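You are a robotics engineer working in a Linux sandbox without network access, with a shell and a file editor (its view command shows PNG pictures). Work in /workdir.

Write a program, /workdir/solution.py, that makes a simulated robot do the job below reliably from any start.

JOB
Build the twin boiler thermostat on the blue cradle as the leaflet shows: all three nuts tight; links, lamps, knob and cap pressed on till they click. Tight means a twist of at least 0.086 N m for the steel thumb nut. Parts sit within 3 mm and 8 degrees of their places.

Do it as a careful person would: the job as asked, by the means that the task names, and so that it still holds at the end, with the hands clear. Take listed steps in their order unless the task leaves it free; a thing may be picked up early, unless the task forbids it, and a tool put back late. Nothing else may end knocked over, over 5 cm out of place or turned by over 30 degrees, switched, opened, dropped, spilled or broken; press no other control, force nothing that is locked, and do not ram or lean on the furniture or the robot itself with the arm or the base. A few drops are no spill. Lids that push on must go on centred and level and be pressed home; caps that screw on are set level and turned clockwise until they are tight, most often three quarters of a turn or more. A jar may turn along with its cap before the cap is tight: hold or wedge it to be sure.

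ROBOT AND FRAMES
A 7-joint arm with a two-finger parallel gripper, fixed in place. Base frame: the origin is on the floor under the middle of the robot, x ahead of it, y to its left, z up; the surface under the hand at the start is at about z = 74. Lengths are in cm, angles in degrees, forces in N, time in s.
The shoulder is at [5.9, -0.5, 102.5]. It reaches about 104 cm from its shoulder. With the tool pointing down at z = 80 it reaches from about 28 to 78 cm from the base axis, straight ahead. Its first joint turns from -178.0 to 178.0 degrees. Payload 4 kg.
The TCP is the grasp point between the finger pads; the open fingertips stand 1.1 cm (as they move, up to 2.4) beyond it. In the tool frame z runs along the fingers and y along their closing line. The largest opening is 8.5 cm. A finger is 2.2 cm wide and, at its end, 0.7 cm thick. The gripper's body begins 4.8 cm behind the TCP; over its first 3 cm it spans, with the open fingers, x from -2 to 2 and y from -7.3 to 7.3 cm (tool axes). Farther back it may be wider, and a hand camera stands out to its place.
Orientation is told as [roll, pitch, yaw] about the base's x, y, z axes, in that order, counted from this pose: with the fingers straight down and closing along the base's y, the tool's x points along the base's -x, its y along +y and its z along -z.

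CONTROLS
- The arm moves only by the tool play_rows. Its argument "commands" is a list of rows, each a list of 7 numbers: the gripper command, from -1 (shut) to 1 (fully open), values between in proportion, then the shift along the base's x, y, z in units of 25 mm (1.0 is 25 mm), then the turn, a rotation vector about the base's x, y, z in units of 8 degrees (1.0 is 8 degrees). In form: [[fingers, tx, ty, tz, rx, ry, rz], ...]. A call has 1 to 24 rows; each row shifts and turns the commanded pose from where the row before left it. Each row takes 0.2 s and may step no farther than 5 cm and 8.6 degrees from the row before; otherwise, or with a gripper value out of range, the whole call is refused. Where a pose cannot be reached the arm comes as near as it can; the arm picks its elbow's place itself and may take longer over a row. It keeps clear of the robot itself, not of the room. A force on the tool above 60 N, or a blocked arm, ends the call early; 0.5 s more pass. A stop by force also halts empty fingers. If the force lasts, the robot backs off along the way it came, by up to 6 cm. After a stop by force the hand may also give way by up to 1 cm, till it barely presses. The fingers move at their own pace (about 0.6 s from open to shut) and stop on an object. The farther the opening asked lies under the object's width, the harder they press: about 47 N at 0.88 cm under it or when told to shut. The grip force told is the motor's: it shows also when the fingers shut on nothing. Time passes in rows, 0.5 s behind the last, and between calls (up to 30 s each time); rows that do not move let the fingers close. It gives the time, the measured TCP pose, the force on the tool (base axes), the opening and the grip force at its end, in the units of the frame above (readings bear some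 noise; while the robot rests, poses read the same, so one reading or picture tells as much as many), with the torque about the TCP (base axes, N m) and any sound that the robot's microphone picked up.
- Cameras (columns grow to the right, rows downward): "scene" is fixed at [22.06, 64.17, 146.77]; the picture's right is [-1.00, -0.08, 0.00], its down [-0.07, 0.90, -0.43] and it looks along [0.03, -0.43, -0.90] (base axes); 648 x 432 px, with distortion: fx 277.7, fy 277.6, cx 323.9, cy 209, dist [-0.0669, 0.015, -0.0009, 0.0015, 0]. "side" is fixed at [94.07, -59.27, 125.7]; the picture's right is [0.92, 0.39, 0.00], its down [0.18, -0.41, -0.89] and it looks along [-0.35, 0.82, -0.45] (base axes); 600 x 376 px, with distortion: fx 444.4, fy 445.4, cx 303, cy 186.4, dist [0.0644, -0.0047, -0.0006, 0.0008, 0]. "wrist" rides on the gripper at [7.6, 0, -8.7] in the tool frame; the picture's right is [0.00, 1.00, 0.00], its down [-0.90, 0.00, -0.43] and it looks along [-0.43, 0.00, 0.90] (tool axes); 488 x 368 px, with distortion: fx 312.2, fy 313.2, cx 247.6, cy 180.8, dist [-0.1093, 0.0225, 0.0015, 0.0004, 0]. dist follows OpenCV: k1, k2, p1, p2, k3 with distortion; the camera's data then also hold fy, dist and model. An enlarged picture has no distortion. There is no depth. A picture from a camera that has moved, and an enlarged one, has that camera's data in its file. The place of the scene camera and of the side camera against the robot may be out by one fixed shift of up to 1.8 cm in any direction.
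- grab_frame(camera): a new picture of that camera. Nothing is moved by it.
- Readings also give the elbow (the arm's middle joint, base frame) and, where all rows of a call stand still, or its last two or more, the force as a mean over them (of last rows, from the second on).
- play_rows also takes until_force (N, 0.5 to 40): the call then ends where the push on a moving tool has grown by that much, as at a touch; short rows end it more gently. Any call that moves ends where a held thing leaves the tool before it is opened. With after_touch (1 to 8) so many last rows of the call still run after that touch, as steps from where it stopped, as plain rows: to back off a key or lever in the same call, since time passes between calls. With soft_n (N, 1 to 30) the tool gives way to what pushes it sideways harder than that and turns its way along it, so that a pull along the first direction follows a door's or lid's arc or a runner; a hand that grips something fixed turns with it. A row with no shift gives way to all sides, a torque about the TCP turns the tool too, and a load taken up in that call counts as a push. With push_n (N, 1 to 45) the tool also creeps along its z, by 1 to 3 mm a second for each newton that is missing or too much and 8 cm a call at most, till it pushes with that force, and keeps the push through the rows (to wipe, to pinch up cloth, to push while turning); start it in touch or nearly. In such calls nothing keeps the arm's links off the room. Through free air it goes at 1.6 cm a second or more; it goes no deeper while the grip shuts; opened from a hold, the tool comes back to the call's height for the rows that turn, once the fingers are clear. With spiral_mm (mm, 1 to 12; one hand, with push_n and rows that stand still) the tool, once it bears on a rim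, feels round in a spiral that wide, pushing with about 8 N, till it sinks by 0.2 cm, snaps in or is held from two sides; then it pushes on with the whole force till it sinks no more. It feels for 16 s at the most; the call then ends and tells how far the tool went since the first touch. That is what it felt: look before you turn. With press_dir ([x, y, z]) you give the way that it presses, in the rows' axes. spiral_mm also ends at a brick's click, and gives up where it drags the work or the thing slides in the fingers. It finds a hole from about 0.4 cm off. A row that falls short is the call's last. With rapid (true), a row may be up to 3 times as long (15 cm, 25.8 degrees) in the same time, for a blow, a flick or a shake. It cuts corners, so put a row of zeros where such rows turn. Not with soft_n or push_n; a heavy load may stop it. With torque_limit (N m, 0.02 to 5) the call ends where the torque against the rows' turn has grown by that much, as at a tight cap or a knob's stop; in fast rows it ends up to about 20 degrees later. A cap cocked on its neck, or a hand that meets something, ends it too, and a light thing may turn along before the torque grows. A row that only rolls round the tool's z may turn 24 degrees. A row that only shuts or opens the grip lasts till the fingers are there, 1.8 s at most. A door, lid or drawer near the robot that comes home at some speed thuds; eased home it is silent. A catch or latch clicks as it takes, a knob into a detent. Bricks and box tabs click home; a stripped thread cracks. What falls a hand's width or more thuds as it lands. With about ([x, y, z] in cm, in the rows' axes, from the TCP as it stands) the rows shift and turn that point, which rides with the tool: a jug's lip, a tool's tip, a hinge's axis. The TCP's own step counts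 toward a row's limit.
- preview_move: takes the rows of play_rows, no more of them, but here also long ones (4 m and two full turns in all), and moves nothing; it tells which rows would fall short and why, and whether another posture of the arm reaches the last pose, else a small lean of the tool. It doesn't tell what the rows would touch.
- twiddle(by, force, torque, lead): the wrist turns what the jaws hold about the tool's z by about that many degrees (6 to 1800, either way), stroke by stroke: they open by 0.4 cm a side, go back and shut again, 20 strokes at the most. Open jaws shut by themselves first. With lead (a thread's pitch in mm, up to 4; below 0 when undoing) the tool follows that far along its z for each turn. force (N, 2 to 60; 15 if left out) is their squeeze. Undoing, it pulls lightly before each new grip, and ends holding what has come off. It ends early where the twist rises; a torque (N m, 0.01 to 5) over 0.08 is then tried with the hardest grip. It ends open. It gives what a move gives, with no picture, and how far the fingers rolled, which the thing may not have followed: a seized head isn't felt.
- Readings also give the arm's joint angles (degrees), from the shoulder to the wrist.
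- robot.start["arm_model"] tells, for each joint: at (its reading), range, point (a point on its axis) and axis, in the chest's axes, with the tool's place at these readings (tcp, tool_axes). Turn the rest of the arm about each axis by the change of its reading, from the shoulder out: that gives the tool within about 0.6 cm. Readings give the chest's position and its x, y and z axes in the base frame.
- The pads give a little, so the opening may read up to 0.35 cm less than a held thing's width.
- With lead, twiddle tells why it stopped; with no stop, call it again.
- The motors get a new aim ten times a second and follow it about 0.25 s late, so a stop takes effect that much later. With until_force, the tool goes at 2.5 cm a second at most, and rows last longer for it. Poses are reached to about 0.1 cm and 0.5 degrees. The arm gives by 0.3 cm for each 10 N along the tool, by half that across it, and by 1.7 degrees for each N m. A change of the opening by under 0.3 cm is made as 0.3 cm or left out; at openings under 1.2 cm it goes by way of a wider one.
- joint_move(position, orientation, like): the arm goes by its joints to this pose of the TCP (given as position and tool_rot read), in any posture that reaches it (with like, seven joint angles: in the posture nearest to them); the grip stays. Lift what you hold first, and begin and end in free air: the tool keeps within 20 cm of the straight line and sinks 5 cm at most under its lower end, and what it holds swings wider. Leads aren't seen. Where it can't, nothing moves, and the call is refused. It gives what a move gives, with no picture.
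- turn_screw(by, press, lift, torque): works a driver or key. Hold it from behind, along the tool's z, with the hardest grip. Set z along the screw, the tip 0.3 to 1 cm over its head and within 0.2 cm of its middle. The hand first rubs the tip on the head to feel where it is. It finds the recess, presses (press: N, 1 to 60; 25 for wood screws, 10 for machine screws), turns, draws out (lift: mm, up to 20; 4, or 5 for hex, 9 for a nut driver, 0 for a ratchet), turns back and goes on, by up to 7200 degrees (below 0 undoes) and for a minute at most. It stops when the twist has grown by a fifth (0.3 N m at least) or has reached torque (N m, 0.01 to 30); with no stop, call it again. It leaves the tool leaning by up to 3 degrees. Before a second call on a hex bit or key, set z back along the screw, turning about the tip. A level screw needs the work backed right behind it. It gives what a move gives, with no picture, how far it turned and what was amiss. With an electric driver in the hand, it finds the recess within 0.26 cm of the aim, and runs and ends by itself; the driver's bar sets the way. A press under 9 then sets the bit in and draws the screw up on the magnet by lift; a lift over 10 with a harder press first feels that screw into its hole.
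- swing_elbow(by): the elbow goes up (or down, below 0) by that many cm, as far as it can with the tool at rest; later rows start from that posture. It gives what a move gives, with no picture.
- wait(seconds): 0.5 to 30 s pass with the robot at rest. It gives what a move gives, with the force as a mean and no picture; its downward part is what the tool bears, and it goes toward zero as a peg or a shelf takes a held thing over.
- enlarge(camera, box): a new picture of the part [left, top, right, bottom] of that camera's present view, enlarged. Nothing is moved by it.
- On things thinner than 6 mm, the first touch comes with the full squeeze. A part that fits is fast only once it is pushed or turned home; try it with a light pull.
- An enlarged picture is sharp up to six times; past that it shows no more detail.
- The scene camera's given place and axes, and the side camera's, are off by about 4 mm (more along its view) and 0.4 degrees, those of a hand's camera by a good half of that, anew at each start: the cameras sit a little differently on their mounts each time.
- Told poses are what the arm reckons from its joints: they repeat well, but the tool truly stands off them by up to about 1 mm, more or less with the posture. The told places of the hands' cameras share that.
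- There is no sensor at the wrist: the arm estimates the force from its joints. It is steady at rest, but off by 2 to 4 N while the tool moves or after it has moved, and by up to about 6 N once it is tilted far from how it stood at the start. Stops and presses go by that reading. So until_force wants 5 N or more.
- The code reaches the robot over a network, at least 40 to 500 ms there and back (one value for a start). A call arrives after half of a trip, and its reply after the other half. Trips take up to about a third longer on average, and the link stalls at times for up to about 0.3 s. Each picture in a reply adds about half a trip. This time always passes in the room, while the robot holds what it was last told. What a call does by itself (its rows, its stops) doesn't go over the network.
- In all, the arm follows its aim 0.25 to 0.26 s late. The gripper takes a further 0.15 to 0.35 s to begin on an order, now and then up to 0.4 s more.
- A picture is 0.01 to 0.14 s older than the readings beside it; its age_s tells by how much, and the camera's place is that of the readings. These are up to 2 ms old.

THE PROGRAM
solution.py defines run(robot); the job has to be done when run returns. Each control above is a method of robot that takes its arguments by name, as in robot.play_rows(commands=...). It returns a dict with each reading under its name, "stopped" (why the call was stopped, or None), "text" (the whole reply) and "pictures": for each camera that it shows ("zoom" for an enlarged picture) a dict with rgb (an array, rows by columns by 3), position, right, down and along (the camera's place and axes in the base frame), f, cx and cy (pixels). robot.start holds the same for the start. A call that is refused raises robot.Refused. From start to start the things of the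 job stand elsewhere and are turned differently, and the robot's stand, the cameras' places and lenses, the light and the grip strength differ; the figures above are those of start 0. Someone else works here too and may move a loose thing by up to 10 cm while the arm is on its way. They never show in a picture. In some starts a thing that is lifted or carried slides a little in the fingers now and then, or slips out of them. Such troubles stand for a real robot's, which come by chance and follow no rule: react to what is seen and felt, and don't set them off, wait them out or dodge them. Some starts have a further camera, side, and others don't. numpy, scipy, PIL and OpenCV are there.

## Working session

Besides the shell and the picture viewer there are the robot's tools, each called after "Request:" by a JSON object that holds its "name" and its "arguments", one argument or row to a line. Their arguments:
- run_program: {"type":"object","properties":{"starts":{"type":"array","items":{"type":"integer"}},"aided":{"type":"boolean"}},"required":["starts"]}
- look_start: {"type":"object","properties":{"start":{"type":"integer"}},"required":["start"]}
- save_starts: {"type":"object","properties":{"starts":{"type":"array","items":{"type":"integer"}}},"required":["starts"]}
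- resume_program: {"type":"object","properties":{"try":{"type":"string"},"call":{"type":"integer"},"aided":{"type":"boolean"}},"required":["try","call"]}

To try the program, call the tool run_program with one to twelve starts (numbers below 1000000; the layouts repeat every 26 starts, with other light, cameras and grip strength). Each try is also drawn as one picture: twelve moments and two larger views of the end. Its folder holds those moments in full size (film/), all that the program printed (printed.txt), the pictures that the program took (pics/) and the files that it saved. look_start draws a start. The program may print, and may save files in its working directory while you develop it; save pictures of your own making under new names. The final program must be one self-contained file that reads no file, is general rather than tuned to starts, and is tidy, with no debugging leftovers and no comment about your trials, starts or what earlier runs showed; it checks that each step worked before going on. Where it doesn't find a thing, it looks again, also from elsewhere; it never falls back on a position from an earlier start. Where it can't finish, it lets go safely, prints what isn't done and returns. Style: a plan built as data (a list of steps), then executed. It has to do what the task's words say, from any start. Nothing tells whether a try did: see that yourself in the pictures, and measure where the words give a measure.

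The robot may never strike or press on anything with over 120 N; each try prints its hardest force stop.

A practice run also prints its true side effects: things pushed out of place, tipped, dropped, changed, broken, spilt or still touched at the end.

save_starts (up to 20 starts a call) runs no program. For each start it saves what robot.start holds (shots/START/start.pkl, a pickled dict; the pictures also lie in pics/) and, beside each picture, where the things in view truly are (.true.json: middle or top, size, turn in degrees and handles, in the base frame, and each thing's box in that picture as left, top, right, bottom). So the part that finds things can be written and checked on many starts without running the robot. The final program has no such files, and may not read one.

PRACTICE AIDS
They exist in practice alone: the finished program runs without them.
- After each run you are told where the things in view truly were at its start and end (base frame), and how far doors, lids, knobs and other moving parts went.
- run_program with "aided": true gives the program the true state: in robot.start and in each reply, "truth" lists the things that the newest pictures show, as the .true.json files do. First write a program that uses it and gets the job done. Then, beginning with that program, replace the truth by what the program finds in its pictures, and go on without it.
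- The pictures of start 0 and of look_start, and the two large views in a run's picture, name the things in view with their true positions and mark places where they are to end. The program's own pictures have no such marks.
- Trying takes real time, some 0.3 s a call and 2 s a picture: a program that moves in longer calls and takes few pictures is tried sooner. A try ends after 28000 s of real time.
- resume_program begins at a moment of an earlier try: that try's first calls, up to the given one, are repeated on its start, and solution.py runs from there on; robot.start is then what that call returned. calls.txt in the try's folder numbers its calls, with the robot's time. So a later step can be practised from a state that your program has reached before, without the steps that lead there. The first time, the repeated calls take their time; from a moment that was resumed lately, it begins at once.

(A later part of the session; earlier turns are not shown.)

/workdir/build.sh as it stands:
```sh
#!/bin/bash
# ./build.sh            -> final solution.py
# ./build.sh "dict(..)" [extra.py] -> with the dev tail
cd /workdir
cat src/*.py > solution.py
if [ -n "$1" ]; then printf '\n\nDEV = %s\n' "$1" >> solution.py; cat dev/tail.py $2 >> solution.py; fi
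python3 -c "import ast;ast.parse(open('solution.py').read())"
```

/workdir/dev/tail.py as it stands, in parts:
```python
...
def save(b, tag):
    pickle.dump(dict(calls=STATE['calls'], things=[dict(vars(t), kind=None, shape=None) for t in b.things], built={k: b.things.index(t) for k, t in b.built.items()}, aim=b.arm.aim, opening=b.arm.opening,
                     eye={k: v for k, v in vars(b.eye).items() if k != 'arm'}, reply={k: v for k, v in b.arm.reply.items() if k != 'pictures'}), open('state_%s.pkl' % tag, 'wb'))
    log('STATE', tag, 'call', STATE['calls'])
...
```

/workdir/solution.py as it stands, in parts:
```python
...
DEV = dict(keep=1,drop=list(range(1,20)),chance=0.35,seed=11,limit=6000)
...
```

```bash
cd /workdir && for r in 050_start7 050_start20; do echo == $r; grep -n "DROP" runs/$r/log.txt; done; n=$(grep -n "DROP" runs/050_start7/log.txt | tail -1 | cut -d: -f1); sed -n "$((n-22)),$((n+10))p" runs/050_start7/log.txt | cut -c1-200; echo; n=$(grep -n "DROP" runs/050_start20/log.txt | sed -n 2p | cut -d: -f1); sed -n "$((n-22)),$((n+10))p" runs/050_start20/log.txt | cut -c1-200
```

```text
== 050_start7
178:DROP 6 18 [52.84 50.99 91.47]
509:DROP 3 11 [60.5  17.12 87.21]
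577:DROP 10 24 [ 26.07  47.35 101.05]
799:DROP 17 18 [42.69 30.81 96.93]
== 050_start20
239:DROP 14 27 [60.85 27.2  88.25]
389:DROP 20 29 [ 51.75  39.33 102.6 ]
565:DROP 0 22 [37.77 29.92 81.36]
660:DROP 0 12 [41.3  33.38 81.21]
719:DROP 14 15 [52.3  38.2  90.59]
837:DROP 14 20 [54.13 32.1  93.03]
1009:DROP 5 20 [38.66 64.11 89.05]
1138:DROP 0 24 [34.52 69.73 86.88]
1768:DROP 16 17 [54.12 36.19 92.71]
#502 play 9  t1085 [52.28, 38.22, 88.26] e [ 0.   -0.02 -0.09] F [0.6, 0.4, 0.6] w 2.16 0.2 j3 -6 
#503 play 24  t1094 [52.32, 38.13, 88.19] e [-0.04  0.08  0.01] F [0.9, 1.6, -0.7] w 2.23 0.1 j3 -6 
#504 play 1  t1095 [52.31, 38.14, 88.22] e [-0.03  0.06 -0.05] F [1.0, 1.4, 0.1] w 2.23 0.1 j3 -6 
#505 play 4  t1096 [52.28, 38.17, 88.2] e [ 0.    0.03 -0.03] F [0.2, 1.2, -0.9] w 2.23 0.1 j3 1 
#506 twid 0 {'by': 40.0, 'force': 15, 'torque': 0.12, 'lead': 0.8} t1108 [52.28, 38.18, 88.21] e [ 0.    0.01 -0.03] F [0.9, 0.8, -0.3] w 2.48 0.1 j3 2 fingers rolled: 2.0 strokes: 2 stopped: the twis
#507 play 4  t1110 [52.32, 38.18, 93.2] e [-0.02 -0.02  0.01] F [-0.3, 1.6, -0.1] w 2.16 0.0 j3 2 
f167 nut q0.69 s0.65 v1.00 [ 0.04 -0.01 -0.17 -0.58  0.69 -0.57]
STATE 13 call 508
> do hood (1239s)
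> carry hood (1239s)
> take hood (1239s)
#509 play 24  t1117 [69.28, 33.97, 91.96] e [ 3.58 -1.5  -8.73] F [-0.1, 1.4, -1.3] w 6.8 0.0 j3 -22 
#510 play 8  t1119 [72.91, 32.47, 83.29] e [-0.05 -0.   -0.06] F [-0.2, 1.1, 0.5] w 6.8 0.1 j3 -23 
f168 hood q0.88 s0.98 v0.95 [-0.15 -0.05  0.02  0.09  0.2   0.03]
f169 hood q0.71 s0.91 v0.98 [-0.    0.    0.    0.01  0.01 -0.  ]
f170 hood q0.87 s0.96 v0.95 [ 0.02 -0.01  0.01  0.    0.01  0.  ]
#512 play 1  t1121 [73.35, 32.31, 80.89] e [ 0.   -0.11 -0.07] F [1.0, 1.4, 0.5] w 6.8 0.0 j3 -22 
#513 play 6 {'until_force': 9} t1124 [73.97, 31.97, 78.28] e [-0.    0.04  0.13] F [-0.3, 1.9, -0.7] w 6.8 0.1 j3 -22 
#514 play 2  t1126 [74.0, 32.03, 78.34] e [-0.03 -0.02  0.07] F [-0.8, 1.8, 0.7] w 5.8 42.1 j3 -22 
#515 play 4  t1127 [73.95, 31.98, 79.79] e [0.02 0.03 0.12] F [0.0, 2.0, -2.7] w 5.8 41.9 j3 -22 
> bring (1249s)
#516 play 18  t1132 [42.69, 30.81, 96.93] e [ 0.02 -0.01  0.02] F [0.1, 1.6, -0.7] w 5.8 42.6 j3 -24 
DROP 17 18 [42.69 30.81 96.93]
#517 play 2  t1134 [42.72, 30.8, 96.92] e [-0.01  0.    0.02] F [0.1, 1.5, 0.5] w 7.31 0.1 j3 -24 heard: thud
#518 play 2  t1135 [42.72, 30.8, 96.92] e [-0.01  0.    0.02] F [0.1, 1.5, 0.5] w 4.93 0.0 j3 -24 heard: thud
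#519 play 1  t1136 [42.72, 30.8, 96.92] e [-0.01  0.    0.03] F [0.1, 1.6, 0.4] w 4.93 0.1 j3 -24 
! bring the hood slipped out of the fingers
! carry the hood slipped out of the fingers
! do the hood slipped out of the fingers
> do hood (1257s)
> look_round (1257s)
#520 play 24  t1142 [38.98, 27.72, 100.46] e [-0.16 -0.17  0.34] F [0.8, 1.7, -1.8] w 4.93 0.1 j3 -12 
#521 play 2  t1143 [38.84, 27.54, 100.82] e [-0.02  0.01 -0.02] F [-0.8, 1.6, -0.5] w 4.93 0.0 j3 -12 

#243 play 1  t422 [57.7, 32.93, 85.78] e [ 0.    0.02 -0.46] F [-2.9, -0.8, 17.7] w 2.6 34.7 j3 -27 
#244 play 1  t423 [57.7, 32.93, 85.79] e [ 0.    0.02 -0.47] F [-0.7, 0.7, 10.4] w 2.6 35.5 j3 -27 
#245 play 1  t424 [57.7, 32.92, 85.79] e [ 0.    0.03 -0.47] F [0.1, 1.4, 7.5] w 2.6 35.5 j3 -27 
#246 play 1  t424 [57.67, 32.9, 85.81] e [ 0.03  0.05 -0.49] F [0.3, 1.8, 3.6] w 2.6 34.8 j3 -27 
#247 play 2  t426 [57.66, 32.89, 85.74] e [0.01 0.01 0.07] F [0.1, 1.5, 1.3] w 4.24 0.0 j3 -27 
#248 play 4  t427 [57.39, 33.14, 90.75] e [ 0.02 -0.01 -0.02] F [1.5, 0.9, -1.0] w 4.24 0.1 j3 -28 
= put -0.01
> press link (510s)
STATE 9 call 248
> do control thermostat (510s)
> carry control (510s)
> take control (510s)
#249 play 24  t433 [56.4, 45.51, 93.66] e [ -1.71   5.56 -11.83] F [0.6, 0.4, -1.0] w 5.24 0.1 j3 11 
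#250 play 12  t436 [54.72, 51.08, 81.76] e [-0.03 -0.01  0.07] F [0.4, 0.6, 0.3] w 5.24 0.0 j3 22 
f076 control q0.77 s0.70 v0.98 [ 0.    0.04  0.06 -0.67 -0.96 -0.22]
f077 control q0.73 s0.61 v0.98 [ 0.02 -0.01 -0.   -0.   -0.    0.02]
#252 play 1  t437 [56.25, 50.23, 80.08] e [-0.    0.   -0.02] F [0.8, 1.2, 0.4] w 5.24 0.0 j3 22 
#253 play 6 {'until_force': 9} t439 [57.75, 49.31, 78.27] e [0.03 0.03 0.03] F [-0.2, 0.7, 1.3] w 5.24 0.0 j3 23 
#254 play 2  t441 [57.73, 49.31, 78.24] e [0.05 0.03 0.06] F [-0.2, 0.7, 1.4] w 4.28 37.5 j3 23 
#255 play 4  t442 [57.77, 49.35, 79.75] e [ 0.01 -0.01  0.05] F [-0.2, -0.2, -0.7] w 4.28 37.8 j3 23 
> bring (520s)
#256 play 21  t448 [51.75, 39.33, 102.6] e [ 0.05 -0.03 -0.03] F [1.9, -0.5, -0.9] w 4.28 37.7 j3 -8 
DROP 20 29 [ 51.75  39.33 102.6 ]
#257 play 2  t449 [51.76, 39.32, 102.59] e [ 0.02 -0.01 -0.01] F [1.7, -0.4, -0.4] w 5.8 0.1 j3 -8 heard: thud
#258 play 2  t451 [51.76, 39.32, 102.58] e [ 0.02 -0.01  0.  ] F [1.8, -0.4, -0.3] w 3.4 0.0 j3 -8 heard: thud
#259 play 9  t453 [52.14, 38.33, 91.67] e [0.   0.11 0.06] F [2.3, -1.0, 0.5] w 3.4 0.0 j3 -15 
! bring the control slipped out of the fingers
! carry the control slipped out of the fingers
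! do the control slipped out of the fingers
> do control thermostat (530s)
> look_round (530s)
#260 play 20  t458 [48.19, 35.15, 100.85] e [ 0.05 -0.01 -0.05] F [-0.4, 0.4, -0.4] w 3.4 0.0 j3 -19 
#261 play 2  t459 [48.2, 35.16, 100.78] e [ 0.03 -0.01  0.04] F [-0.6, 0.0, 0.1] w 8.53 0.0 j3 -19 
```

```bash
cd /workdir && grep -n "def route" -B30 -A60 src/e_planning.py | sed -n 1,130p
```

```text
394-    for A, B in zip(poses, poses[1:]):
395-        if A is B:
396-            continue
397-        a, b = coordinates(A), coordinates(B)
398-        count = int(max(distance(A, B) / 3, np.abs(a - b).max() / 7)) + 1
399-        for radius, z, *angles in np.linspace(a, b, count + 1)[1:-1]:
400-            R = orientation(angles)
401-            path.append(pose(R, SHOULDER + apply(turn(Z, angles[0]), [radius, 0, z]) + HAND * R[:, 2]))
402-        path.append(B)
403-    return path
404-
405-
406-def raised(T, height):
407-    """The tool pose with its TCP at least that high, drawn in and set upright as far as the arm asks."""
408-    T = moved(T, max(height - T[2, 3], 0) * Z)
409-    for _ in range(20):
410-        wrist = T[:3, 3] - HAND * T[:3, 2] - SHOULDER
411-        beyond = norm(wrist[:2]) - np.sqrt(max(72.5 ** 2 - wrist[2] ** 2, 30 ** 2))
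412-        near = moved(T, -max(beyond, 0) * unit(wrist * [1, 1, 0]))
413-        if supple(near, 0):
414-            break
415-        T = spun(T, 0.12 * swing(T[:3, 2], -Z), T[:3, 3])
416-    return near
417-
418-
419-def clearance(movers, obstacles, T):
420-    """The least room, up to 2 cm, round what goes with the tool. Movers are (shape, pose on the tool) pairs."""
421-    return min(room(shape, T @ on_tool, obstacles, 2.0) for shape, on_tool in movers)
422-
423-
424:def route(start, goal, movers, obstacles, laden):
425-    """A clear way for the tool, as low as may be."""
426-    margin = functools.partial(clearance, movers, obstacles)
427-
428-    def drawn_in(T, by):
429-        return moved(T, -by * unit((T[:3, 3] - SHOULDER) * [1, 1, 0]))
430-
431-    def need(T, most):
432-        return min([2.0] + [min(m, most) - 0.1 + 0.15 * norm(T[:2, 3] - end[:2, 3]) for end, m in ends])
433-
434-    ends = [(T, margin(T)) for T in (start, goal)]
435-    heights = [(h, h) for h in (0, 12, 15, 18, 21, 24, 28, 33, 40, 48)]
436-    if laden:
437-        heights += itertools.permutations((7, 10, 13, 16, 19, 22), 2)
438-    sidesteps = [moved(start, apply(turn(Z, bearing), 2 * X)) for bearing in range(0, 360, 45)]
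439-    for first in [start] + sorted((T for T in sidesteps if margin(T) > 0.15), key=margin, reverse=True):
440-        for most, inward, pair in itertools.product((2.0, 0.5, 0.15), (0, 6, 14), sorted(heights, key=sum)):
441-            high = [raised(T, TABLE + height) for T, height in zip((first, goal), pair)]
442-            path = wrist_path([start, first, high[0], *(drawn_in(T, inward) for T in high if inward), high[1], goal])
443-            if (most < 0.2 or all(supple(T, 4) for T in path)) and all(margin(T) >= need(T, most) for T in path):
444-                return path
445-    raise Trouble("there is no clear way for the hand")
```

```bash
cd /workdir && ./build.sh && cp solution.py dev/solution_051.py && wc -l solution.py && tail -30 solution.py && grep -c "DEV" solution.py
```

```text
2404 solution.py
        self.arm.clicked = False
        for attempt in range(ATTEMPTS):
            try:
                self.do(step, attempt)
                return True
            except (Trouble, self.arm.robot.Refused) as trouble:
                print(f"{step.label}: {trouble}")
        return False

    def withdraw(self):
        """Puts down what the hand still holds, and takes the hand clear."""
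        try:
            if self.hold:
                self.carry(self.hold.thing, None)
        except (Trouble, self.arm.robot.Refused) as trouble:
            print(trouble)
        if self.hold:
            self.arm.follow([moved(self.arm.aim, (TABLE - self.arm.aim[2, 3]) * Z)], 0.5, until_force=7)
            self.let_go(self.arm.tool @ inv(self.hold.grip))
            self.back_off()
        self.arm.follow([raised(self.arm.aim, TABLE + 28)])


def run(robot):
    builder = Builder(robot)
    for number, step in enumerate(PLAN):
        if not builder.complete(step):
            print("Not done:", ", ".join(rest.label for rest in PLAN[number:]))
            break
    builder.withdraw()
0
```

Request:
{"name": "run_program", "arguments": {
  "starts": [55,56,57,58]
}}

```text
start 55: the program ran to its end; ended at 1846 s after 826 calls; force stops 0; side effects: none; picture: runs/051_start55/film.png
truly, at the start (base frame, cm): back plate middle [12.0, 56.0, 77.7], turned -52.0 degrees; brass immersion sleeve middle [45.1, 36.8, 77.8], turned -58.0 degrees; brass immersion sleeve middle [34.4, 36.8, 77.0], turned -177.0 degrees; control thermostat middle [57.2, 47.4, 76.1], turned 46.0 degrees; safety limiter middle [52.6, 48.3, 75.7], turned 143.0 degrees; clamp bar middle [45.9, 52.2, 74.4], turned 82.0 degrees; terminal block middle [54.4, 23.9, 75.7], turned -50.0 degrees; cable gland middle [61.3, 15.6, 75.4], turned -50.0 degrees; terminal block middle [57.6, 20.0, 75.7], turned -50.0 degrees; cable gland middle [64.8, 11.4, 75.4], turned -50.0 degrees; housing hood middle [81.9, 26.7, 76.8], turned 27.0 degrees; link plug middle [49.4, 19.7, 75.1], turned -50.0 degrees; link plug middle [52.6, 15.9, 75.1], turned -50.0 degrees; steel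 thumb nut middle [46.8, 15.6, 74.9], turned -50.0 degrees; steel thumb nut middle [50.3, 11.3, 74.9], turned -50.0 degrees; steel thumb nut middle [53.8, 7.1, 74.9], turned -50.0 degrees
truly, at the end (base frame, cm): back plate middle [45.3, 38.2, 83.9], turned -45.0 degrees; brass immersion sleeve middle [47.3, 36.2, 79.0], turned 75.0 degrees; brass immersion sleeve middle [43.3, 40.4, 79.0], turned -104.0 degrees; control thermostat middle [43.3, 40.4, 82.6], turned -45.0 degrees; safety limiter middle [47.3, 36.2, 82.5], turned -45.0 degrees; clamp bar middle [45.3, 38.3, 85.1], turned 135.0 degrees; terminal block middle [40.0, 43.6, 82.5], turned 135.0 degrees; cable gland middle [38.3, 45.3, 82.2], turned 135.0 degrees; terminal block middle [50.5, 33.0, 82.5], turned -45.0 degrees; cable gland middle [52.3, 31.3, 82.2], turned -45.0 degrees; housing hood middle [45.3, 38.3, 84.0], turned -45.0 degrees; link plug middle [40.0, 43.6, 83.8], turned -45.0 degrees; link plug middle [50.5, 33.0, 83.8], turned -45.0 degrees; steel thumb nut middle [45.3, 38.2, 86.0], turned -142.0 degrees; steel thumb nut middle [41.2, 42.3, 87.3], turned 35.0 degrees; steel thumb nut middle [49.3, 34.2, 87.3], turned -113.0 degrees
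control thermostat: the control does not go into its place
control thermostat: the control does not go into its place
hood: the hood slipped out of the fingers
left nut: the nut slipped out of the fingers
left nut: the nut seems to be upside down

start 56: the program ran to its end; ended at 1567 s after 617 calls; force stops 0; side effects: none; picture: runs/051_start56/film.png
truly, at the start (base frame, cm): back plate middle [24.5, 53.8, 77.7], turned -49.0 degrees; brass immersion sleeve middle [64.3, 51.2, 77.0], turned 117.0 degrees; brass immersion sleeve middle [49.5, 48.1, 77.8], turned 33.0 degrees; control thermostat middle [18.0, 72.2, 75.7], turned -22.0 degrees; safety limiter middle [42.5, 43.4, 76.1], turned -79.0 degrees; clamp bar middle [26.2, 65.8, 74.4], turned -72.0 degrees; terminal block middle [65.1, 29.2, 75.7], turned -45.0 degrees; cable gland middle [72.8, 21.7, 75.4], turned -45.0 degrees; terminal block middle [68.7, 25.7, 75.7], turned -45.0 degrees; cable gland middle [76.7, 17.8, 75.4], turned -45.0 degrees; housing hood middle [74.3, 37.1, 76.8], turned 146.0 degrees; link plug middle [60.6, 24.6, 75.1], turned -45.0 degrees; link plug middle [64.1, 21.0, 75.1], turned -45.0 degrees; steel thumb nut middle [58.3, 20.2, 74.9], turned -45.0 degrees; steel thumb nut middle [62.3, 16.3, 74.9], turned -45.0 degrees; steel thumb nut middle [66.2, 12.4, 74.9], turned -45.0 degrees
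truly, at the end (base frame, cm): back plate middle [52.3, 45.3, 83.9], turned -45.0 degrees; brass immersion sleeve middle [50.3, 47.4, 79.0], turned -165.0 degrees; brass immersion sleeve middle [54.4, 43.3, 79.0], turned 15.0 degrees; control thermostat middle [50.3, 47.4, 82.6], turned 135.0 degrees; safety limiter middle [54.4, 43.3, 82.5], turned -45.0 degrees; clamp bar middle [52.3, 45.3, 85.1], turned -45.0 degrees; terminal block middle [47.0, 50.6, 82.5], turned 135.0 degrees; cable gland middle [45.3, 52.3, 82.2], turned 135.0 degrees; terminal block middle [57.6, 40.0, 82.5], turned -45.0 degrees; cable gland middle [59.3, 38.3, 82.2], turned -46.0 degrees; housing hood middle [52.3, 45.3, 84.0], turned -45.0 degrees; link plug middle [47.0, 50.6, 83.8], turned -44.0 degrees; link plug middle [57.6, 40.0, 83.8], turned -45.0 degrees; steel thumb nut middle [52.3, 45.3, 86.0], turned -79.0 degrees; steel thumb nut middle [48.3, 49.3, 87.3], turned 132.0 degrees; steel thumb nut middle [56.3, 41.3, 87.3], turned -53.0 degrees
right terminal block: the terminal is not where it was

start 57: the program ran to its end; ended at 1703 s after 569 calls; force stops 0; side effects: none; picture: runs/051_start57/film.png
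truly, at the start (base frame, cm): back plate middle [17.1, 59.4, 77.7], turned -44.0 degrees; brass immersion sleeve middle [34.5, 69.7, 75.1], turned -51.0 degrees; brass immersion sleeve middle [23.6, 63.4, 77.0], turned -90.0 degrees; control thermostat middle [36.6, 43.3, 76.1], turned -85.0 degrees; safety limiter middle [49.2, 79.0, 75.7], turned -86.0 degrees; clamp bar middle [32.7, 81.8, 74.4], turned -174.0 degrees; terminal block middle [62.9, 24.0, 75.7], turned -36.0 degrees; cable gland middle [71.6, 17.6, 75.4], turned -36.0 degrees; terminal block middle [67.0, 21.0, 75.7], turned -36.0 degrees; cable gland middle [76.0, 14.4, 75.4], turned -36.0 degrees; housing hood middle [56.1, 49.4, 76.8], turned 118.0 degrees; link plug middle [59.1, 18.8, 75.1], turned -36.0 degrees; link plug middle [63.1, 15.8, 75.1], turned -36.0 degrees; steel thumb nut middle [57.5, 14.1, 74.9], turned -36.0 degrees; steel thumb nut middle [61.9, 10.8, 74.9], turned -36.0 degrees; steel thumb nut middle [66.4, 7.6, 74.9], turned -36.0 degrees
truly, at the end (base frame, cm): back plate middle [65.6, 39.6, 77.7], turned -31.0 degrees; brass immersion sleeve middle [34.5, 69.7, 75.1], turned -51.0 degrees; brass immersion sleeve middle [23.6, 63.4, 77.0], turned -90.0 degrees; control thermostat middle [36.6, 43.3, 76.1], turned -85.0 degrees; safety limiter middle [49.2, 79.0, 75.7], turned -86.0 degrees; clamp bar middle [32.7, 81.8, 74.4], turned -174.0 degrees; terminal block middle [28.0, 52.0, 75.3], turned 90.0 degrees; cable gland middle [20.0, 56.2, 75.0], turned -30.0 degrees; terminal block middle [13.9, 64.1, 75.3], turned 90.0 degrees; cable gland middle [76.0, 14.4, 75.4], turned -36.0 degrees; housing hood middle [57.7, 54.9, 76.8], turned 139.0 degrees; link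 plug middle [59.1, 18.8, 75.1], turned -36.0 degrees; link plug middle [63.1, 15.8, 75.1], turned -36.0 degrees; steel thumb nut middle [57.5, 14.1, 74.9], turned -36.0 degrees; steel thumb nut middle [61.9, 10.8, 74.9], turned -36.0 degrees; steel thumb nut middle [66.4, 7.6, 74.9], turned -36.0 degrees
back plate: the plate slipped out of the fingers
back plate: the plate is not to be seen
the plate is not where it was
back plate: the plate is not to be seen
back plate: the plate is not to be seen
the plate is not where it was
the plate is not where it was
the plate is not where it was
back plate: the plate is not to be seen
back plate: the fingers did not close on the hood as they should
back plate: the fingers did not close on the hood as they should
back plate: the fingers did not close on the hood as they should
back plate: no way is found to take the plate
back plate: no way is found to take the plate
back plate: no way is found to take the plate
back plate: no way is found to take the plate
Not done: back plate, left sleeve, right sleeve, left gland, right gland, left terminal block, right terminal block, left link, right link, control thermostat, safety limiter, clamp bar, middle nut, hood, left nut, right nut, green lamp, red lamp, knob, reset cap

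start 58: the program ran to its end; ended at 1430 s after 570 calls; force stops 0; side effects: none; picture: runs/051_start58/film.png
truly, at the start (base frame, cm): back plate middle [24.0, 37.5, 77.7], turned 154.0 degrees; brass immersion sleeve middle [37.7, 22.7, 77.0], turned 114.0 degrees; brass immersion sleeve middle [16.7, 53.7, 77.0], turned -160.0 degrees; control thermostat middle [59.5, 33.4, 75.7], turned -88.0 degrees; safety limiter middle [28.5, 21.6, 76.1], turned 8.0 degrees; clamp bar middle [37.0, 63.9, 74.4], turned -103.0 degrees; terminal block middle [65.1, 4.8, 75.7], turned -51.0 degrees; cable gland middle [71.9, -3.5, 75.4], turned -51.0 degrees; terminal block middle [68.3, 0.9, 75.7], turned -51.0 degrees; cable gland middle [75.4, -7.7, 75.4], turned -51.0 degrees; housing hood middle [85.7, 10.3, 76.8], turned -154.0 degrees; link plug middle [60.1, 0.7, 75.1], turned -51.0 degrees; link plug middle [63.3, -3.2, 75.1], turned -51.0 degrees; steel thumb nut middle [57.4, -3.4, 74.9], turned -51.0 degrees; steel thumb nut middle [60.9, -7.7, 74.9], turned -51.0 degrees; steel thumb nut middle [64.4, -12.0, 74.9], turned -51.0 degrees
truly, at the end (base frame, cm): back plate middle [52.3, 24.1, 83.9], turned 135.0 degrees; brass immersion sleeve middle [50.3, 26.3, 79.0], turned -165.0 degrees; brass immersion sleeve middle [54.4, 22.1, 79.0], turned -105.0 degrees; control thermostat middle [50.3, 26.2, 82.6], turned 135.0 degrees; safety limiter middle [54.4, 22.1, 82.5], turned 135.0 degrees; clamp bar middle [52.3, 24.1, 85.1], turned -45.0 degrees; terminal block middle [47.0, 29.5, 82.5], turned -45.0 degrees; cable gland middle [45.3, 31.2, 82.2], turned 135.0 degrees; terminal block middle [57.6, 18.8, 82.5], turned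 -45.0 degrees; cable gland middle [59.3, 17.1, 82.2], turned -45.0 degrees; housing hood middle [52.3, 24.2, 84.0], turned -45.0 degrees; link plug middle [47.0, 29.5, 83.8], turned -45.0 degrees; link plug middle [57.6, 18.8, 83.8], turned -45.0 degrees; steel thumb nut middle [52.3, 24.1, 86.0], turned -81.0 degrees; steel thumb nut middle [48.3, 28.1, 87.3], turned -54.0 degrees; steel thumb nut middle [56.3, 20.0, 87.3], turned -54.0 degrees
```

View /workdir/runs/051_start57/film.png

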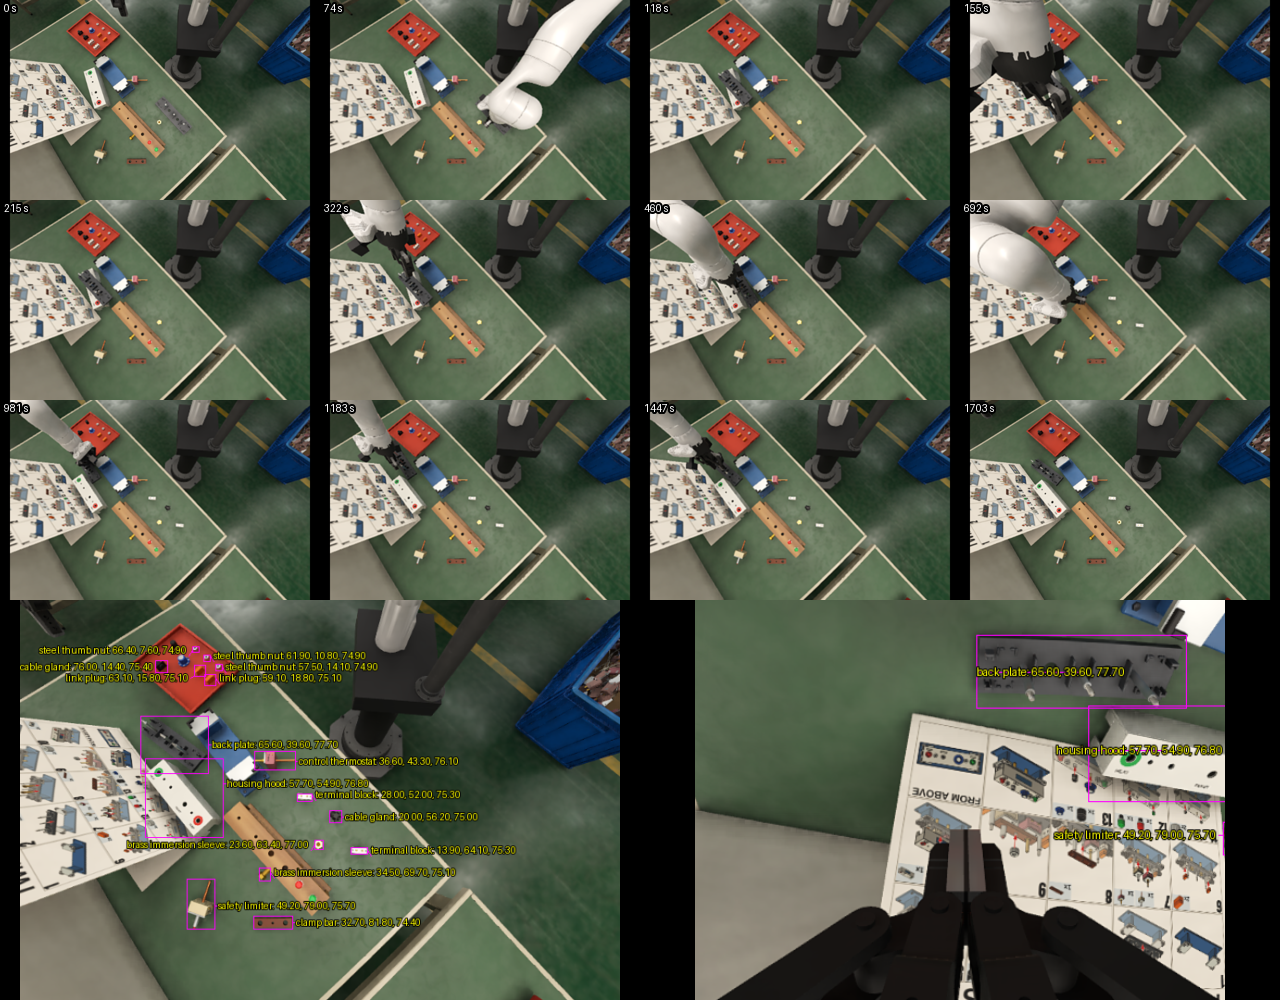

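```bash
cd /workdir && ls runs/051_start57 runs/051_start57/film && ls runs/051_start57/pics | wc -l && sed -n 1,140p runs/051_start57/calls.txt | cut -c1-170
```

```text
runs/051_start57:
calls.txt
film
film.png
pics
printed.txt
solution.py

runs/051_start57/film:
00_0s.png
01_74s.png
02_118s.png
03_155s.png
04_215s.png
05_322s.png
06_460s.png
07_692s.png
08_981s.png
09_1183s.png
10_1447s.png
11_1703s.png
522
1 5.4 s play_rows
2 9.7 s play_rows
3 9.8 s enlarge
4 10.0 s enlarge
5 10.2 s enlarge
6 13.3 s play_rows
7 13.5 s enlarge
8 13.7 s enlarge
9 13.9 s enlarge
10 17.0 s play_rows
11 17.2 s enlarge
12 17.4 s enlarge
13 17.6 s enlarge
14 20.1 s play_rows
15 20.3 s enlarge
16 20.5 s enlarge
17 20.7 s enlarge
18 24.0 s play_rows
19 24.2 s enlarge
20 24.4 s enlarge
21 24.6 s enlarge
22 28.1 s play_rows
23 28.2 s enlarge
24 28.4 s enlarge
25 28.6 s enlarge
26 31.9 s play_rows
27 32.1 s enlarge
28 32.3 s enlarge
29 32.5 s enlarge
30 68.4 s play_rows
31 70.7 s play_rows
32 70.8 s enlarge
33 71.9 s play_rows
34 73.8 s play_rows
35 75.2 s play_rows
36 76.7 s play_rows
37 80.9 s play_rows
38 84.6 s play_rows
39 86.4 s play_rows
40 86.6 s enlarge
41 86.8 s enlarge
42 87.0 s enlarge
43 95.4 s play_rows
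44 95.5 s enlarge
45 95.8 s enlarge
46 96.0 s enlarge
47 99.1 s play_rows
48 99.2 s enlarge
49 99.5 s enlarge
50 99.7 s enlarge
51 103.0 s play_rows
52 103.1 s enlarge
53 103.3 s enlarge
54 103.5 s enlarge
55 106.0 s play_rows
56 106.2 s enlarge
57 106.4 s enlarge
58 106.6 s enlarge
59 109.9 s play_rows
60 110.1 s enlarge
61 110.3 s enlarge
62 110.5 s enlarge
63 113.9 s play_rows
64 114.1 s enlarge
65 114.3 s enlarge
66 114.5 s enlarge
67 117.8 s play_rows
68 118.0 s enlarge
69 118.2 s enlarge
70 118.4 s enlarge
71 127.7 s play_rows
72 127.8 s enlarge
73 135.5 s play_rows
74 135.6 s enlarge
75 141.0 s play_rows
76 141.1 s enlarge
77 141.3 s enlarge
78 141.5 s enlarge
79 144.7 s play_rows
80 144.8 s enlarge
81 145.0 s enlarge
82 145.2 s enlarge
83 148.4 s play_rows
84 148.5 s enlarge
85 148.7 s enlarge
86 149.0 s enlarge
87 151.5 s play_rows
88 151.6 s enlarge
89 151.8 s enlarge
90 152.0 s enlarge
91 155.4 s play_rows
92 155.5 s enlarge
93 155.7 s enlarge
94 155.9 s enlarge
95 159.2 s play_rows
96 159.4 s enlarge
97 159.6 s enlarge
98 159.8 s enlarge
99 163.1 s play_rows
100 163.3 s enlarge
101 163.5 s enlarge
102 163.7 s enlarge
103 173.0 s play_rows
104 173.1 s enlarge
105 176.2 s play_rows
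106 176.3 s enlarge
107 176.5 s enlarge
108 176.7 s enlarge
109 182.4 s play_rows
110 182.5 s enlarge
111 182.7 s enlarge
112 182.9 s enlarge
113 186.0 s play_rows
114 186.2 s enlarge
115 186.4 s enlarge
116 186.6 s enlarge
117 189.8 s play_rows
118 189.9 s enlarge
119 190.1 s enlarge
120 190.3 s enlarge
121 192.8 s play_rows
122 193.0 s enlarge
123 193.2 s enlarge
124 193.4 s enlarge
125 196.7 s play_rows
126 196.9 s enlarge
127 197.1 s enlarge
128 197.3 s enlarge
129 200.6 s play_rows
130 200.8 s enlarge
131 201.0 s enlarge
132 201.2 s enlarge
133 204.5 s play_rows
134 204.7 s enlarge
135 204.9 s enlarge
136 205.1 s enlarge
137 215.1 s play_rows
138 215.3 s enlarge
139 215.5 s enlarge
140 215.7 s enlarge
```

```bash
cd /workdir && python3 - <<'E'
from PIL import Image
import glob
fs=sorted(glob.glob('runs/051_start57/film/*.png'))
ims=[Image.open(f) for f in fs]
print(ims[0].size)
sel=[0,2,4,5,6,8,9,11]
W,H=ims[0].size
box=(int(W*0.17),int(H*0.15),int(W*0.52),int(H*0.7))
cw,ch=box[2]-box[0],box[3]-box[1]
s=1.7
out=Image.new('RGB',(int(cw*s)*4,int(ch*s)*2))
for i,k in enumerate(sel):
    out.paste(ims[k].crop(box).resize((int(cw*s),int(ch*s)),Image.LANCZOS),((i%4)*int(cw*s),(i//4)*int(ch*s)))
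out.save('v.png');print(out.size)
E
ls runs/051_start57/pics | head -40 | tr '\n' ' '
```

```text
(640, 400)
(1520, 748)
000_scene.json 000_scene.png 000_side.json 000_side.png 000_wrist.json 000_wrist.png 004_zoom.json 004_zoom.png 005_zoom.json 005_zoom.png 006_zoom.json 006_zoom.png 009_zoom.json 009_zoom.png 010_zoom.json 010_zoom.png 011_zoom.json 011_zoom.png 013_zoom.json 013_zoom.png 014_zoom.json 014_zoom.png 015_zoom.json 015_zoom.png 018_zoom.json 018_zoom.png 019_zoom.json 019_zoom.png 020_zoom.json 020_zoom.png 022_zoom.json 022_zoom.png 023_zoom.json 023_zoom.png 024_zoom.json 024_zoom.png 027_zoom.json 027_zoom.png 028_zoom.json 028_zoom.png 
```

View /workdir/v.png

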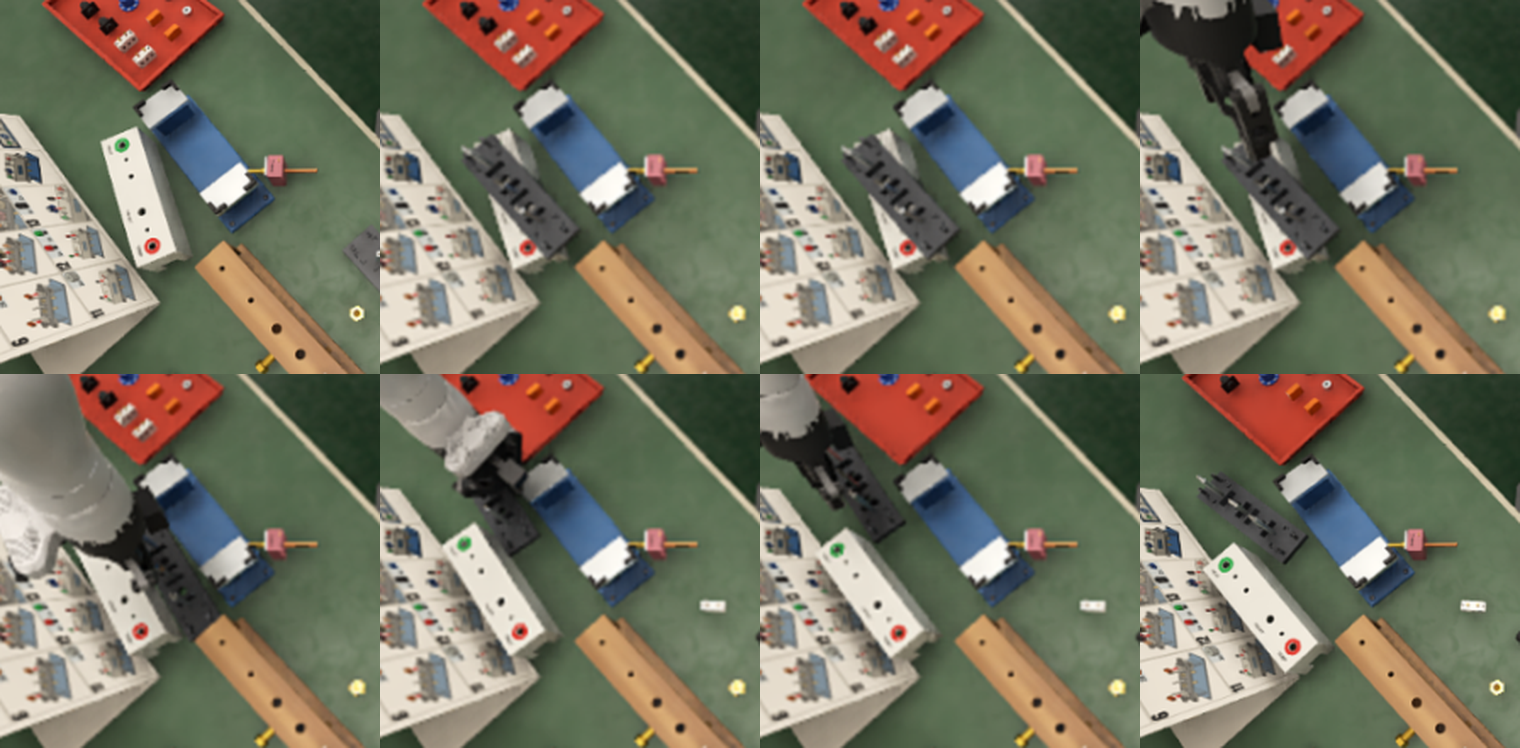

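```bash
cd /workdir && cat src/c2_finding.py && ./build.sh "dict(keep=1,stop=1,limit=900)"
```

```text
# ---------------------------------------------------------------------------------------------
# Finding things in a set of pictures
# ---------------------------------------------------------------------------------------------
FOUND = 0.33         # the least quality of a match that is taken for the thing
CLEAR = 0.6          # the quality that leaves no doubt
BENCH_SIDE = 45      # the bearing at which the bench stands, roughly
LYING = ("control", "limiter", "sleeve")


def find_bench(sights):
    """The bench, from the light strips along its front edge and its two ends."""
    step, half = 0.4, SHAPES["bench"].high[0] - 0.6
    xs, ys = np.arange(-100, 100, step), np.arange(15, 80, step)
    grid, span = np.dstack([*np.meshgrid(xs, ys), np.zeros((len(ys), len(xs)))]), round(2 * half / step)

    def ridges(light):
        return np.nan_to_num(light - np.maximum(np.roll(light, 3, 0), np.roll(light, -3, 0))).clip(0).mean(1)

    options = []
    for yaw in range(BENCH_SIDE - 105, BENCH_SIDE - 75):
        T = shift(z=TABLE) @ turn(Z, yaw)
        seen = sum(s.read(s.open.astype(np.float32), apply(T, grid)) for s in sights)
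        light = sum(s.read(s.tones[..., 2] * s.open, apply(T, grid)) for s in sights)
        light = light / np.where(seen > 0.9, seen, np.nan)
        front, ends = ridges(light), ridges(light.T)
        ends = ends[:-span] + ends[span:]
        options.append((front.max() + ends.max(), T @ shift(xs[ends.argmax()] + half, ys[front.argmax()] - 0.6)))
    return Thing("bench", max(options, key=lambda option: option[0])[1])


def silhouette(sight, solids, T):
    mask = np.zeros(sight.size[::-1], np.uint8)
    for solid in solids:
        points = apply(T, solid.points)
        if sight.depth(points).min() > 0.5:
            cv2.fillConvexPoly(mask, cv2.convexHull(sight.project(points).round().astype(np.int32)), 1)
    return mask


def grown(mask, pixels):
    return cv2.dilate(mask, np.ones((2 * pixels + 1,) * 2, np.uint8)) > 0


def fringe(sight, thing):
    """By how many pixels a thing's outline may be off."""
    return int(np.clip(0.12 * sight.f / max(sight.depth(thing.middle), 5), 2, 8))


def steel_on_top(sight, solid, T):
    """Grey patches on a white solid's top that are darker than the rest of it, and wider than print."""
    lid = Solid(solid.colour, [solid.rings[-1]] * 2)
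    top, light = sight.open & (silhouette(sight, [lid], T) > 0), sight.tones[..., 2]
    if not top.any():
        return top
    grey = np.uint8(top & (light < np.percentile(light[top], 60) - 0.08) & (sight.likeness("steel") > 0.3))
    for operation, size in ((cv2.MORPH_CLOSE, 0.6), (cv2.MORPH_OPEN, 0.9)):
        pixels = int(size * sight.f / max(sight.depth(apply(T, lid.points)).mean(), 5)) | 1
        grey = cv2.morphologyEx(grey, operation, cv2.getStructuringElement(cv2.MORPH_ELLIPSE, (pixels, pixels)))
    return grey > 0


def strike_off(sight, things):
    """Marks the pixels that things account for, the lower solids first, but not what lies on them."""
    solids = [(thing, solid) for thing in things for solid in thing.shape.solids if solid.colour != "bench"]
    for thing, solid in sorted(solids, key=lambda pair: apply(pair[0].pose, pair[1].points)[:, 2].max()):
        mask = silhouette(sight, [solid], thing.pose)
        if mask.any():
            if thing.built_in and thing.decks and solid is thing.shape.solids[0]:
                sight.unexplained[sight.open & (mask > 0)] = 1
            mask = grown(mask, fringe(sight, thing))
            if thing.name == "hood" and solid.colour == "white":
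                mask &= ~steel_on_top(sight, solid, thing.pose)
            sight.unexplained[mask & (sight.likeness(solid.colour) > 0.3) if thing.decks else mask] = 0


@functools.lru_cache(maxsize=None)
def plan_view(name, k):
    """A resting thing from above, about the middle of its main colour: pose, points, colours and a ring round it."""
    shape, T = SHAPES[name], rests(name)[k].pose
    points, normals, colours = shape.skin
    eye = np.array([3.0, -8.0, 45.0])
    points = apply(T, points)
    share = (colours[:, None] == colours).mean(1)
    facing = (unit(eye - points) * (normals @ T[:3, :3].T)).sum(1)
    seen = facing * share / share.max() > np.arange(len(points)) % 20 / 20
    seen = np.flatnonzero(seen & ~shape.hides(T, points, eye) & (points[:, 2] < 12))[:50]
    points, colours = points[seen], colours[seen]
    main = shape.solids[0].colour if shape.solids[0].colour in colours else colours[0]
    anchor = points[colours == main].mean(0) * [1, 1, 0]
    corners = apply(T, shape.points)
    corners = corners[corners[:, 2] < 12]
    corners = corners[cv2.convexHull(corners[:, :2].astype(np.float32), returnPoints=False).ravel()]
    corners = np.vstack([corners, corners[:1]])
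    way = np.r_[0, np.linalg.norm(np.diff(corners[:, :2], axis=0), axis=1).cumsum()]
    ring = np.array([np.interp(np.linspace(0, way[-1], 30, endpoint=False), way, c) for c in corners.T]).T
    ring += unit(np.cross(np.roll(ring, -1, axis=0) - np.roll(ring, 1, axis=0), Z)) * (0.3 + 0.04 * shape.radius)
    return moved(T, -anchor), points - anchor, colours, main, ring[~shape.hides(T, ring, eye)] - anchor


def spots(sights, colour, z, size, step):
    """Places at height z where the pictures show patches of a colour that are about that size."""
    found = []
    for sight in sights:
        blur = 0.5 * size * sight.f / (sight.eye[2] - z)
        patches = cv2.blur(sight.likeness(colour) * sight.unexplained, (int(3 * blur) + 1,) * 2)
        skip = int(blur / 4) + 1
        found.append(sight.on_level(np.argwhere(patches[::skip, ::skip] > 0.25)[:, ::-1] * skip, z))
    found = np.concatenate(found)
    found = found[np.unique((found[:, :2] / step).round() @ [1, 1e4], return_index=True)[1]]
    return found[np.linalg.norm((found - SHOULDER)[:, :2], axis=1) < 105][:30000]


def hunches(name, sights, things, fallen, near):
    """Rough poses at which the pictures show a thing's colours: a few for each of the likeliest places."""
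    shape, kind = SHAPES[name], KINDS[name]
    decks = [(z, t) for t in (things if kind.pinches else things[:1]) for z in t.decks]
    poses, scores = [], []
    for k in range(1, len(rests(name))) if fallen else range(1 + (name in LYING)):
        rest, points, colours, main, ring = plan_view(name, k)
        key, step = points[colours == main], max(0.25, shape.radius / 10)
        layers = [{c: s.evidence(c) for c in {*colours}} for s in sights]
        strange = [s.unexplained * (1 - s.likeness("bench")) for s in sights]

        def score(seeds, yaw):
            inside, outside = (np.float32(seeds)[:, None] + np.float32(apply(turn(Z, yaw), p)) for p in (points, ring))
            total, views = np.zeros(len(seeds)), np.ones(len(seeds))
            for s, layer, odd in zip(sights, layers, strange):
                k = s.shows(seeds, -s.f * shape.radius / 40)
                if k.any():
                    total[k] += sum(s.read(layer[c], inside[k][:, colours == c]).sum(1) for c in layer) / len(points)
                    total[k] -= (0.7 * s.read(layer[main], outside[k]).clip(0) + 0.3 * s.read(odd, outside[k])).mean(1)
                    views[k] += s.read(s.unexplained, inside[k]).mean(1)
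            return total / np.sqrt(views)

        seeds = []
        for level, deck in decks:
            found = spots(sights, main, level + key[:, 2].mean(), key[:, :2].std(0).min(), step) * [1, 1, 0] + level * Z
            seeds.append(found[deck.shape.distance(apply(inv(deck.pose), found)) < 0.2])
        seeds = np.concatenate(seeds)
        for t in things if kind.pinches else ():
            seeds = seeds[t.shape.distance(apply(inv(t.pose), seeds + 0.15 * Z)) > 0]
        seeds = seeds if near is None else seeds[np.linalg.norm((seeds - near)[:, :2], axis=1) < shape.radius + 3]
        period = 360 if abs(rest[2, 2]) < 0.99 or not kind.pinches else 360 / kind.fold if kind.fold else 1
        yaws = [yaw for yaw in np.arange(0, period, 8 if shape.radius > 8 else 20)
                if len(seeds) and (kind.pinches or abs(wrap(yaw + 90 - BENCH_SIDE)) < 70)]
        if len(seeds) > 400:
            seeds = seeds[np.argsort(-np.maximum.reduce([score(seeds, yaw) for yaw in yaws[::2]]))[:400]]
        for yaw in yaws:
            worth = score(seeds, yaw)
            for i in np.argsort(-worth)[:40]:
                if worth[i] > -0.05:
                    poses.append(moved(turn(Z, yaw) @ rest, seeds[i]))
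                    scores.append(worth[i])
    poses = np.array([poses[i] for i in np.argsort(scores)[::-1]]).reshape(-1, 4, 4)
    places = apply(poses, shape.middle[None])[:, 0] / min(shape.radius, 6)
    looks = np.c_[poses[:, :3, 2], poses[:, 2, :2] ** 2, poses[:, :3, 0] * (kind.fold == 1)]
    chosen = []
    for i, most in zip(spaced(places, 0.9, 4), (7, 2, 2, 1)):
        here = np.linalg.norm(places - places[i], axis=1) < 0.45
        chosen += list(poses[here][spaced(looks[here], 0.7, most)])
    docked = [rack.pose @ shift(x, 0, z) @ turn(Z, yaw) for rack in things if rack.name == "rack"
              for x, z in RACK_HOLES.get(name, ()) for yaw in (range(0, 360 // kind.fold, 45) if kind.fold else [0])]
    return chosen + [T for T in docked if not fallen and any(
        s.read(s.evidence(shape.solids[0].colour), apply(T, shape.skin[0])[None]).clip(0).mean() > 0.02
        for s in sights)]


def best_views(shape, T, sights, most=3):
    """The sharpest pictures of a thing, one from each place."""
    points = apply(T, shape.skin[0][:60])[None]
    worth = [s.read(s.open.astype(np.float32), points).mean() ** 2 * s.f / s.depth(points[0]).mean() for s in sights]
    ranked = [sights[i] for i in np.argsort(worth)[::-1] if worth[i] > 0.1 * max(worth)]
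    return [ranked[i] for i in spaced(np.array([s.eye for s in ranked]), 1, most)]


def find_either_way(name, T, sights, leeway, others):
    """Finds a thing's pose; the hood's two ends differ in little but colour, so it is tried both ways round."""
    fit = find_pose(SHAPES[name], T, sights, leeway, others)
    if name == "hood":
        turned = fit_pose(SHAPES[name], fit.pose @ turn(Z, 180), sights, leeway, others)
        return turned if turned.quality > fit.quality + 0.015 else fit
    return fit


def standing_out(thing, sights):
    """Near 1 where a thing covers something new, and has the bench or known things all round it."""
    inside, around = [], []
    for sight in sights:
        mask = silhouette(sight, thing.shape.solids, thing.pose)
        core, near, far = (grown(mask, k * fringe(sight, thing)) for k in range(3))
        inside.append(sight.unexplained[core & sight.open])
        around.append(np.maximum(sight.likeness("bench"), 1 - sight.unexplained)[far & ~near & sight.open])
    inside, around = np.concatenate(inside), np.concatenate(around)
    return float(np.sqrt(inside.mean() * around.mean())) if len(inside) and len(around) else 0.0


def find(name, sights, things, fallen=False, near=None):
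    """The best matches for a kind of thing among what the known things leave unexplained.

    A thing that may have fallen is sought on any of its sides, and failing that, at a slant.
    """
    shape, kind = SHAPES[name], KINDS[name]
    widest = [s for s in sights if not any(o.f < s.f and norm(o.eye - s.eye) < 1 for o in sights)]
    guesses = [T for way in {False, fallen} for T in hunches(name, widest, things, way, near)]
    reach, matches = 0.3 + shape.radius / 10, []
    for lean in [6 if name in LYING[:2] else 1.0 if kind.pinches else 0.1] + [20] * (fallen and bool(kind.pinches)):
        if any(fit.quality > CLEAR for fit in matches):
            break
        for T in guesses:
            views, spin = best_views(shape, T, sights), 12 if kind.fold or T[2, 2] < 0.9 else 0.01
            rise = max(shape.radius / 3 - 2, 0) * (lean // 20)
            leeway = Leeway([reach, reach, min(0.15 + lean / 12, 0.8) + rise, lean, lean, spin])
            fit = find_either_way(name, moved(T, 2 * rise * Z), views, leeway, bodies(things))
            if fit.quality > 0.2 and inland(apply(fit.pose, shape.middle), things) > -0.5:
                worth = standing_out(Thing(name, fit.pose), views) * (1 - lean // 20 / 10)
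                matches.append(fit._replace(quality=fit.quality * worth))
    return sorted(matches, key=lambda fit: -fit.quality)
```

Request:
{"name": "run_program", "arguments": {
  "starts": [57]
}}

```text
start 57: the program ran to its end; ended at 136 s after 70 calls; force stops 0; side effects: none; picture: runs/052_start57/film.png
truly, at the start (base frame, cm): back plate middle [17.1, 59.4, 77.7], turned -44.0 degrees; brass immersion sleeve middle [34.5, 69.7, 75.1], turned -51.0 degrees; brass immersion sleeve middle [23.6, 63.4, 77.0], turned -90.0 degrees; control thermostat middle [36.6, 43.3, 76.1], turned -85.0 degrees; safety limiter middle [49.2, 79.0, 75.7], turned -86.0 degrees; clamp bar middle [32.7, 81.8, 74.4], turned -174.0 degrees; terminal block middle [62.9, 24.0, 75.7], turned -36.0 degrees; cable gland middle [71.6, 17.6, 75.4], turned -36.0 degrees; terminal block middle [67.0, 21.0, 75.7], turned -36.0 degrees; cable gland middle [76.0, 14.4, 75.4], turned -36.0 degrees; housing hood middle [56.1, 49.4, 76.8], turned 118.0 degrees; link plug middle [59.1, 18.8, 75.1], turned -36.0 degrees; link plug middle [63.1, 15.8, 75.1], turned -36.0 degrees; steel thumb nut middle [57.5, 14.1, 74.9], turned -36.0 degrees; steel thumb nut middle [61.9, 10.8, 74.9], turned -36.0 degrees; steel thumb nut middle [66.4, 7.6, 74.9], turned -36.0 degrees
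truly, at the end (base frame, cm): back plate middle [48.9, 41.7, 83.9], turned -45.0 degrees; brass immersion sleeve middle [34.5, 69.7, 75.1], turned -51.0 degrees; brass immersion sleeve middle [23.6, 63.4, 77.0], turned -90.0 degrees; control thermostat middle [33.2, 45.9, 76.1], turned -153.0 degrees; safety limiter middle [49.2, 79.0, 75.7], turned -86.0 degrees; clamp bar middle [32.7, 81.8, 74.4], turned -174.0 degrees; terminal block middle [62.9, 24.0, 75.7], turned -36.0 degrees; cable gland middle [71.6, 17.6, 75.4], turned -36.0 degrees; terminal block middle [67.0, 21.0, 75.7], turned -36.0 degrees; cable gland middle [76.0, 14.4, 75.4], turned -36.0 degrees; housing hood middle [56.1, 49.4, 76.8], turned 118.0 degrees; link plug middle [59.1, 18.8, 75.1], turned -36.0 degrees; link plug middle [63.1, 15.8, 75.1], turned -36.0 degrees; steel thumb nut middle [57.5, 14.1, 74.9], turned -36.0 degrees; steel thumb nut middle [61.9, 10.8, 74.9], turned -36.0 degrees; steel thumb nut middle [66.4, 7.6, 74.9], turned -36.0 degrees
back plate: the control slipped out of the fingers
real 130 s, calls 70
```

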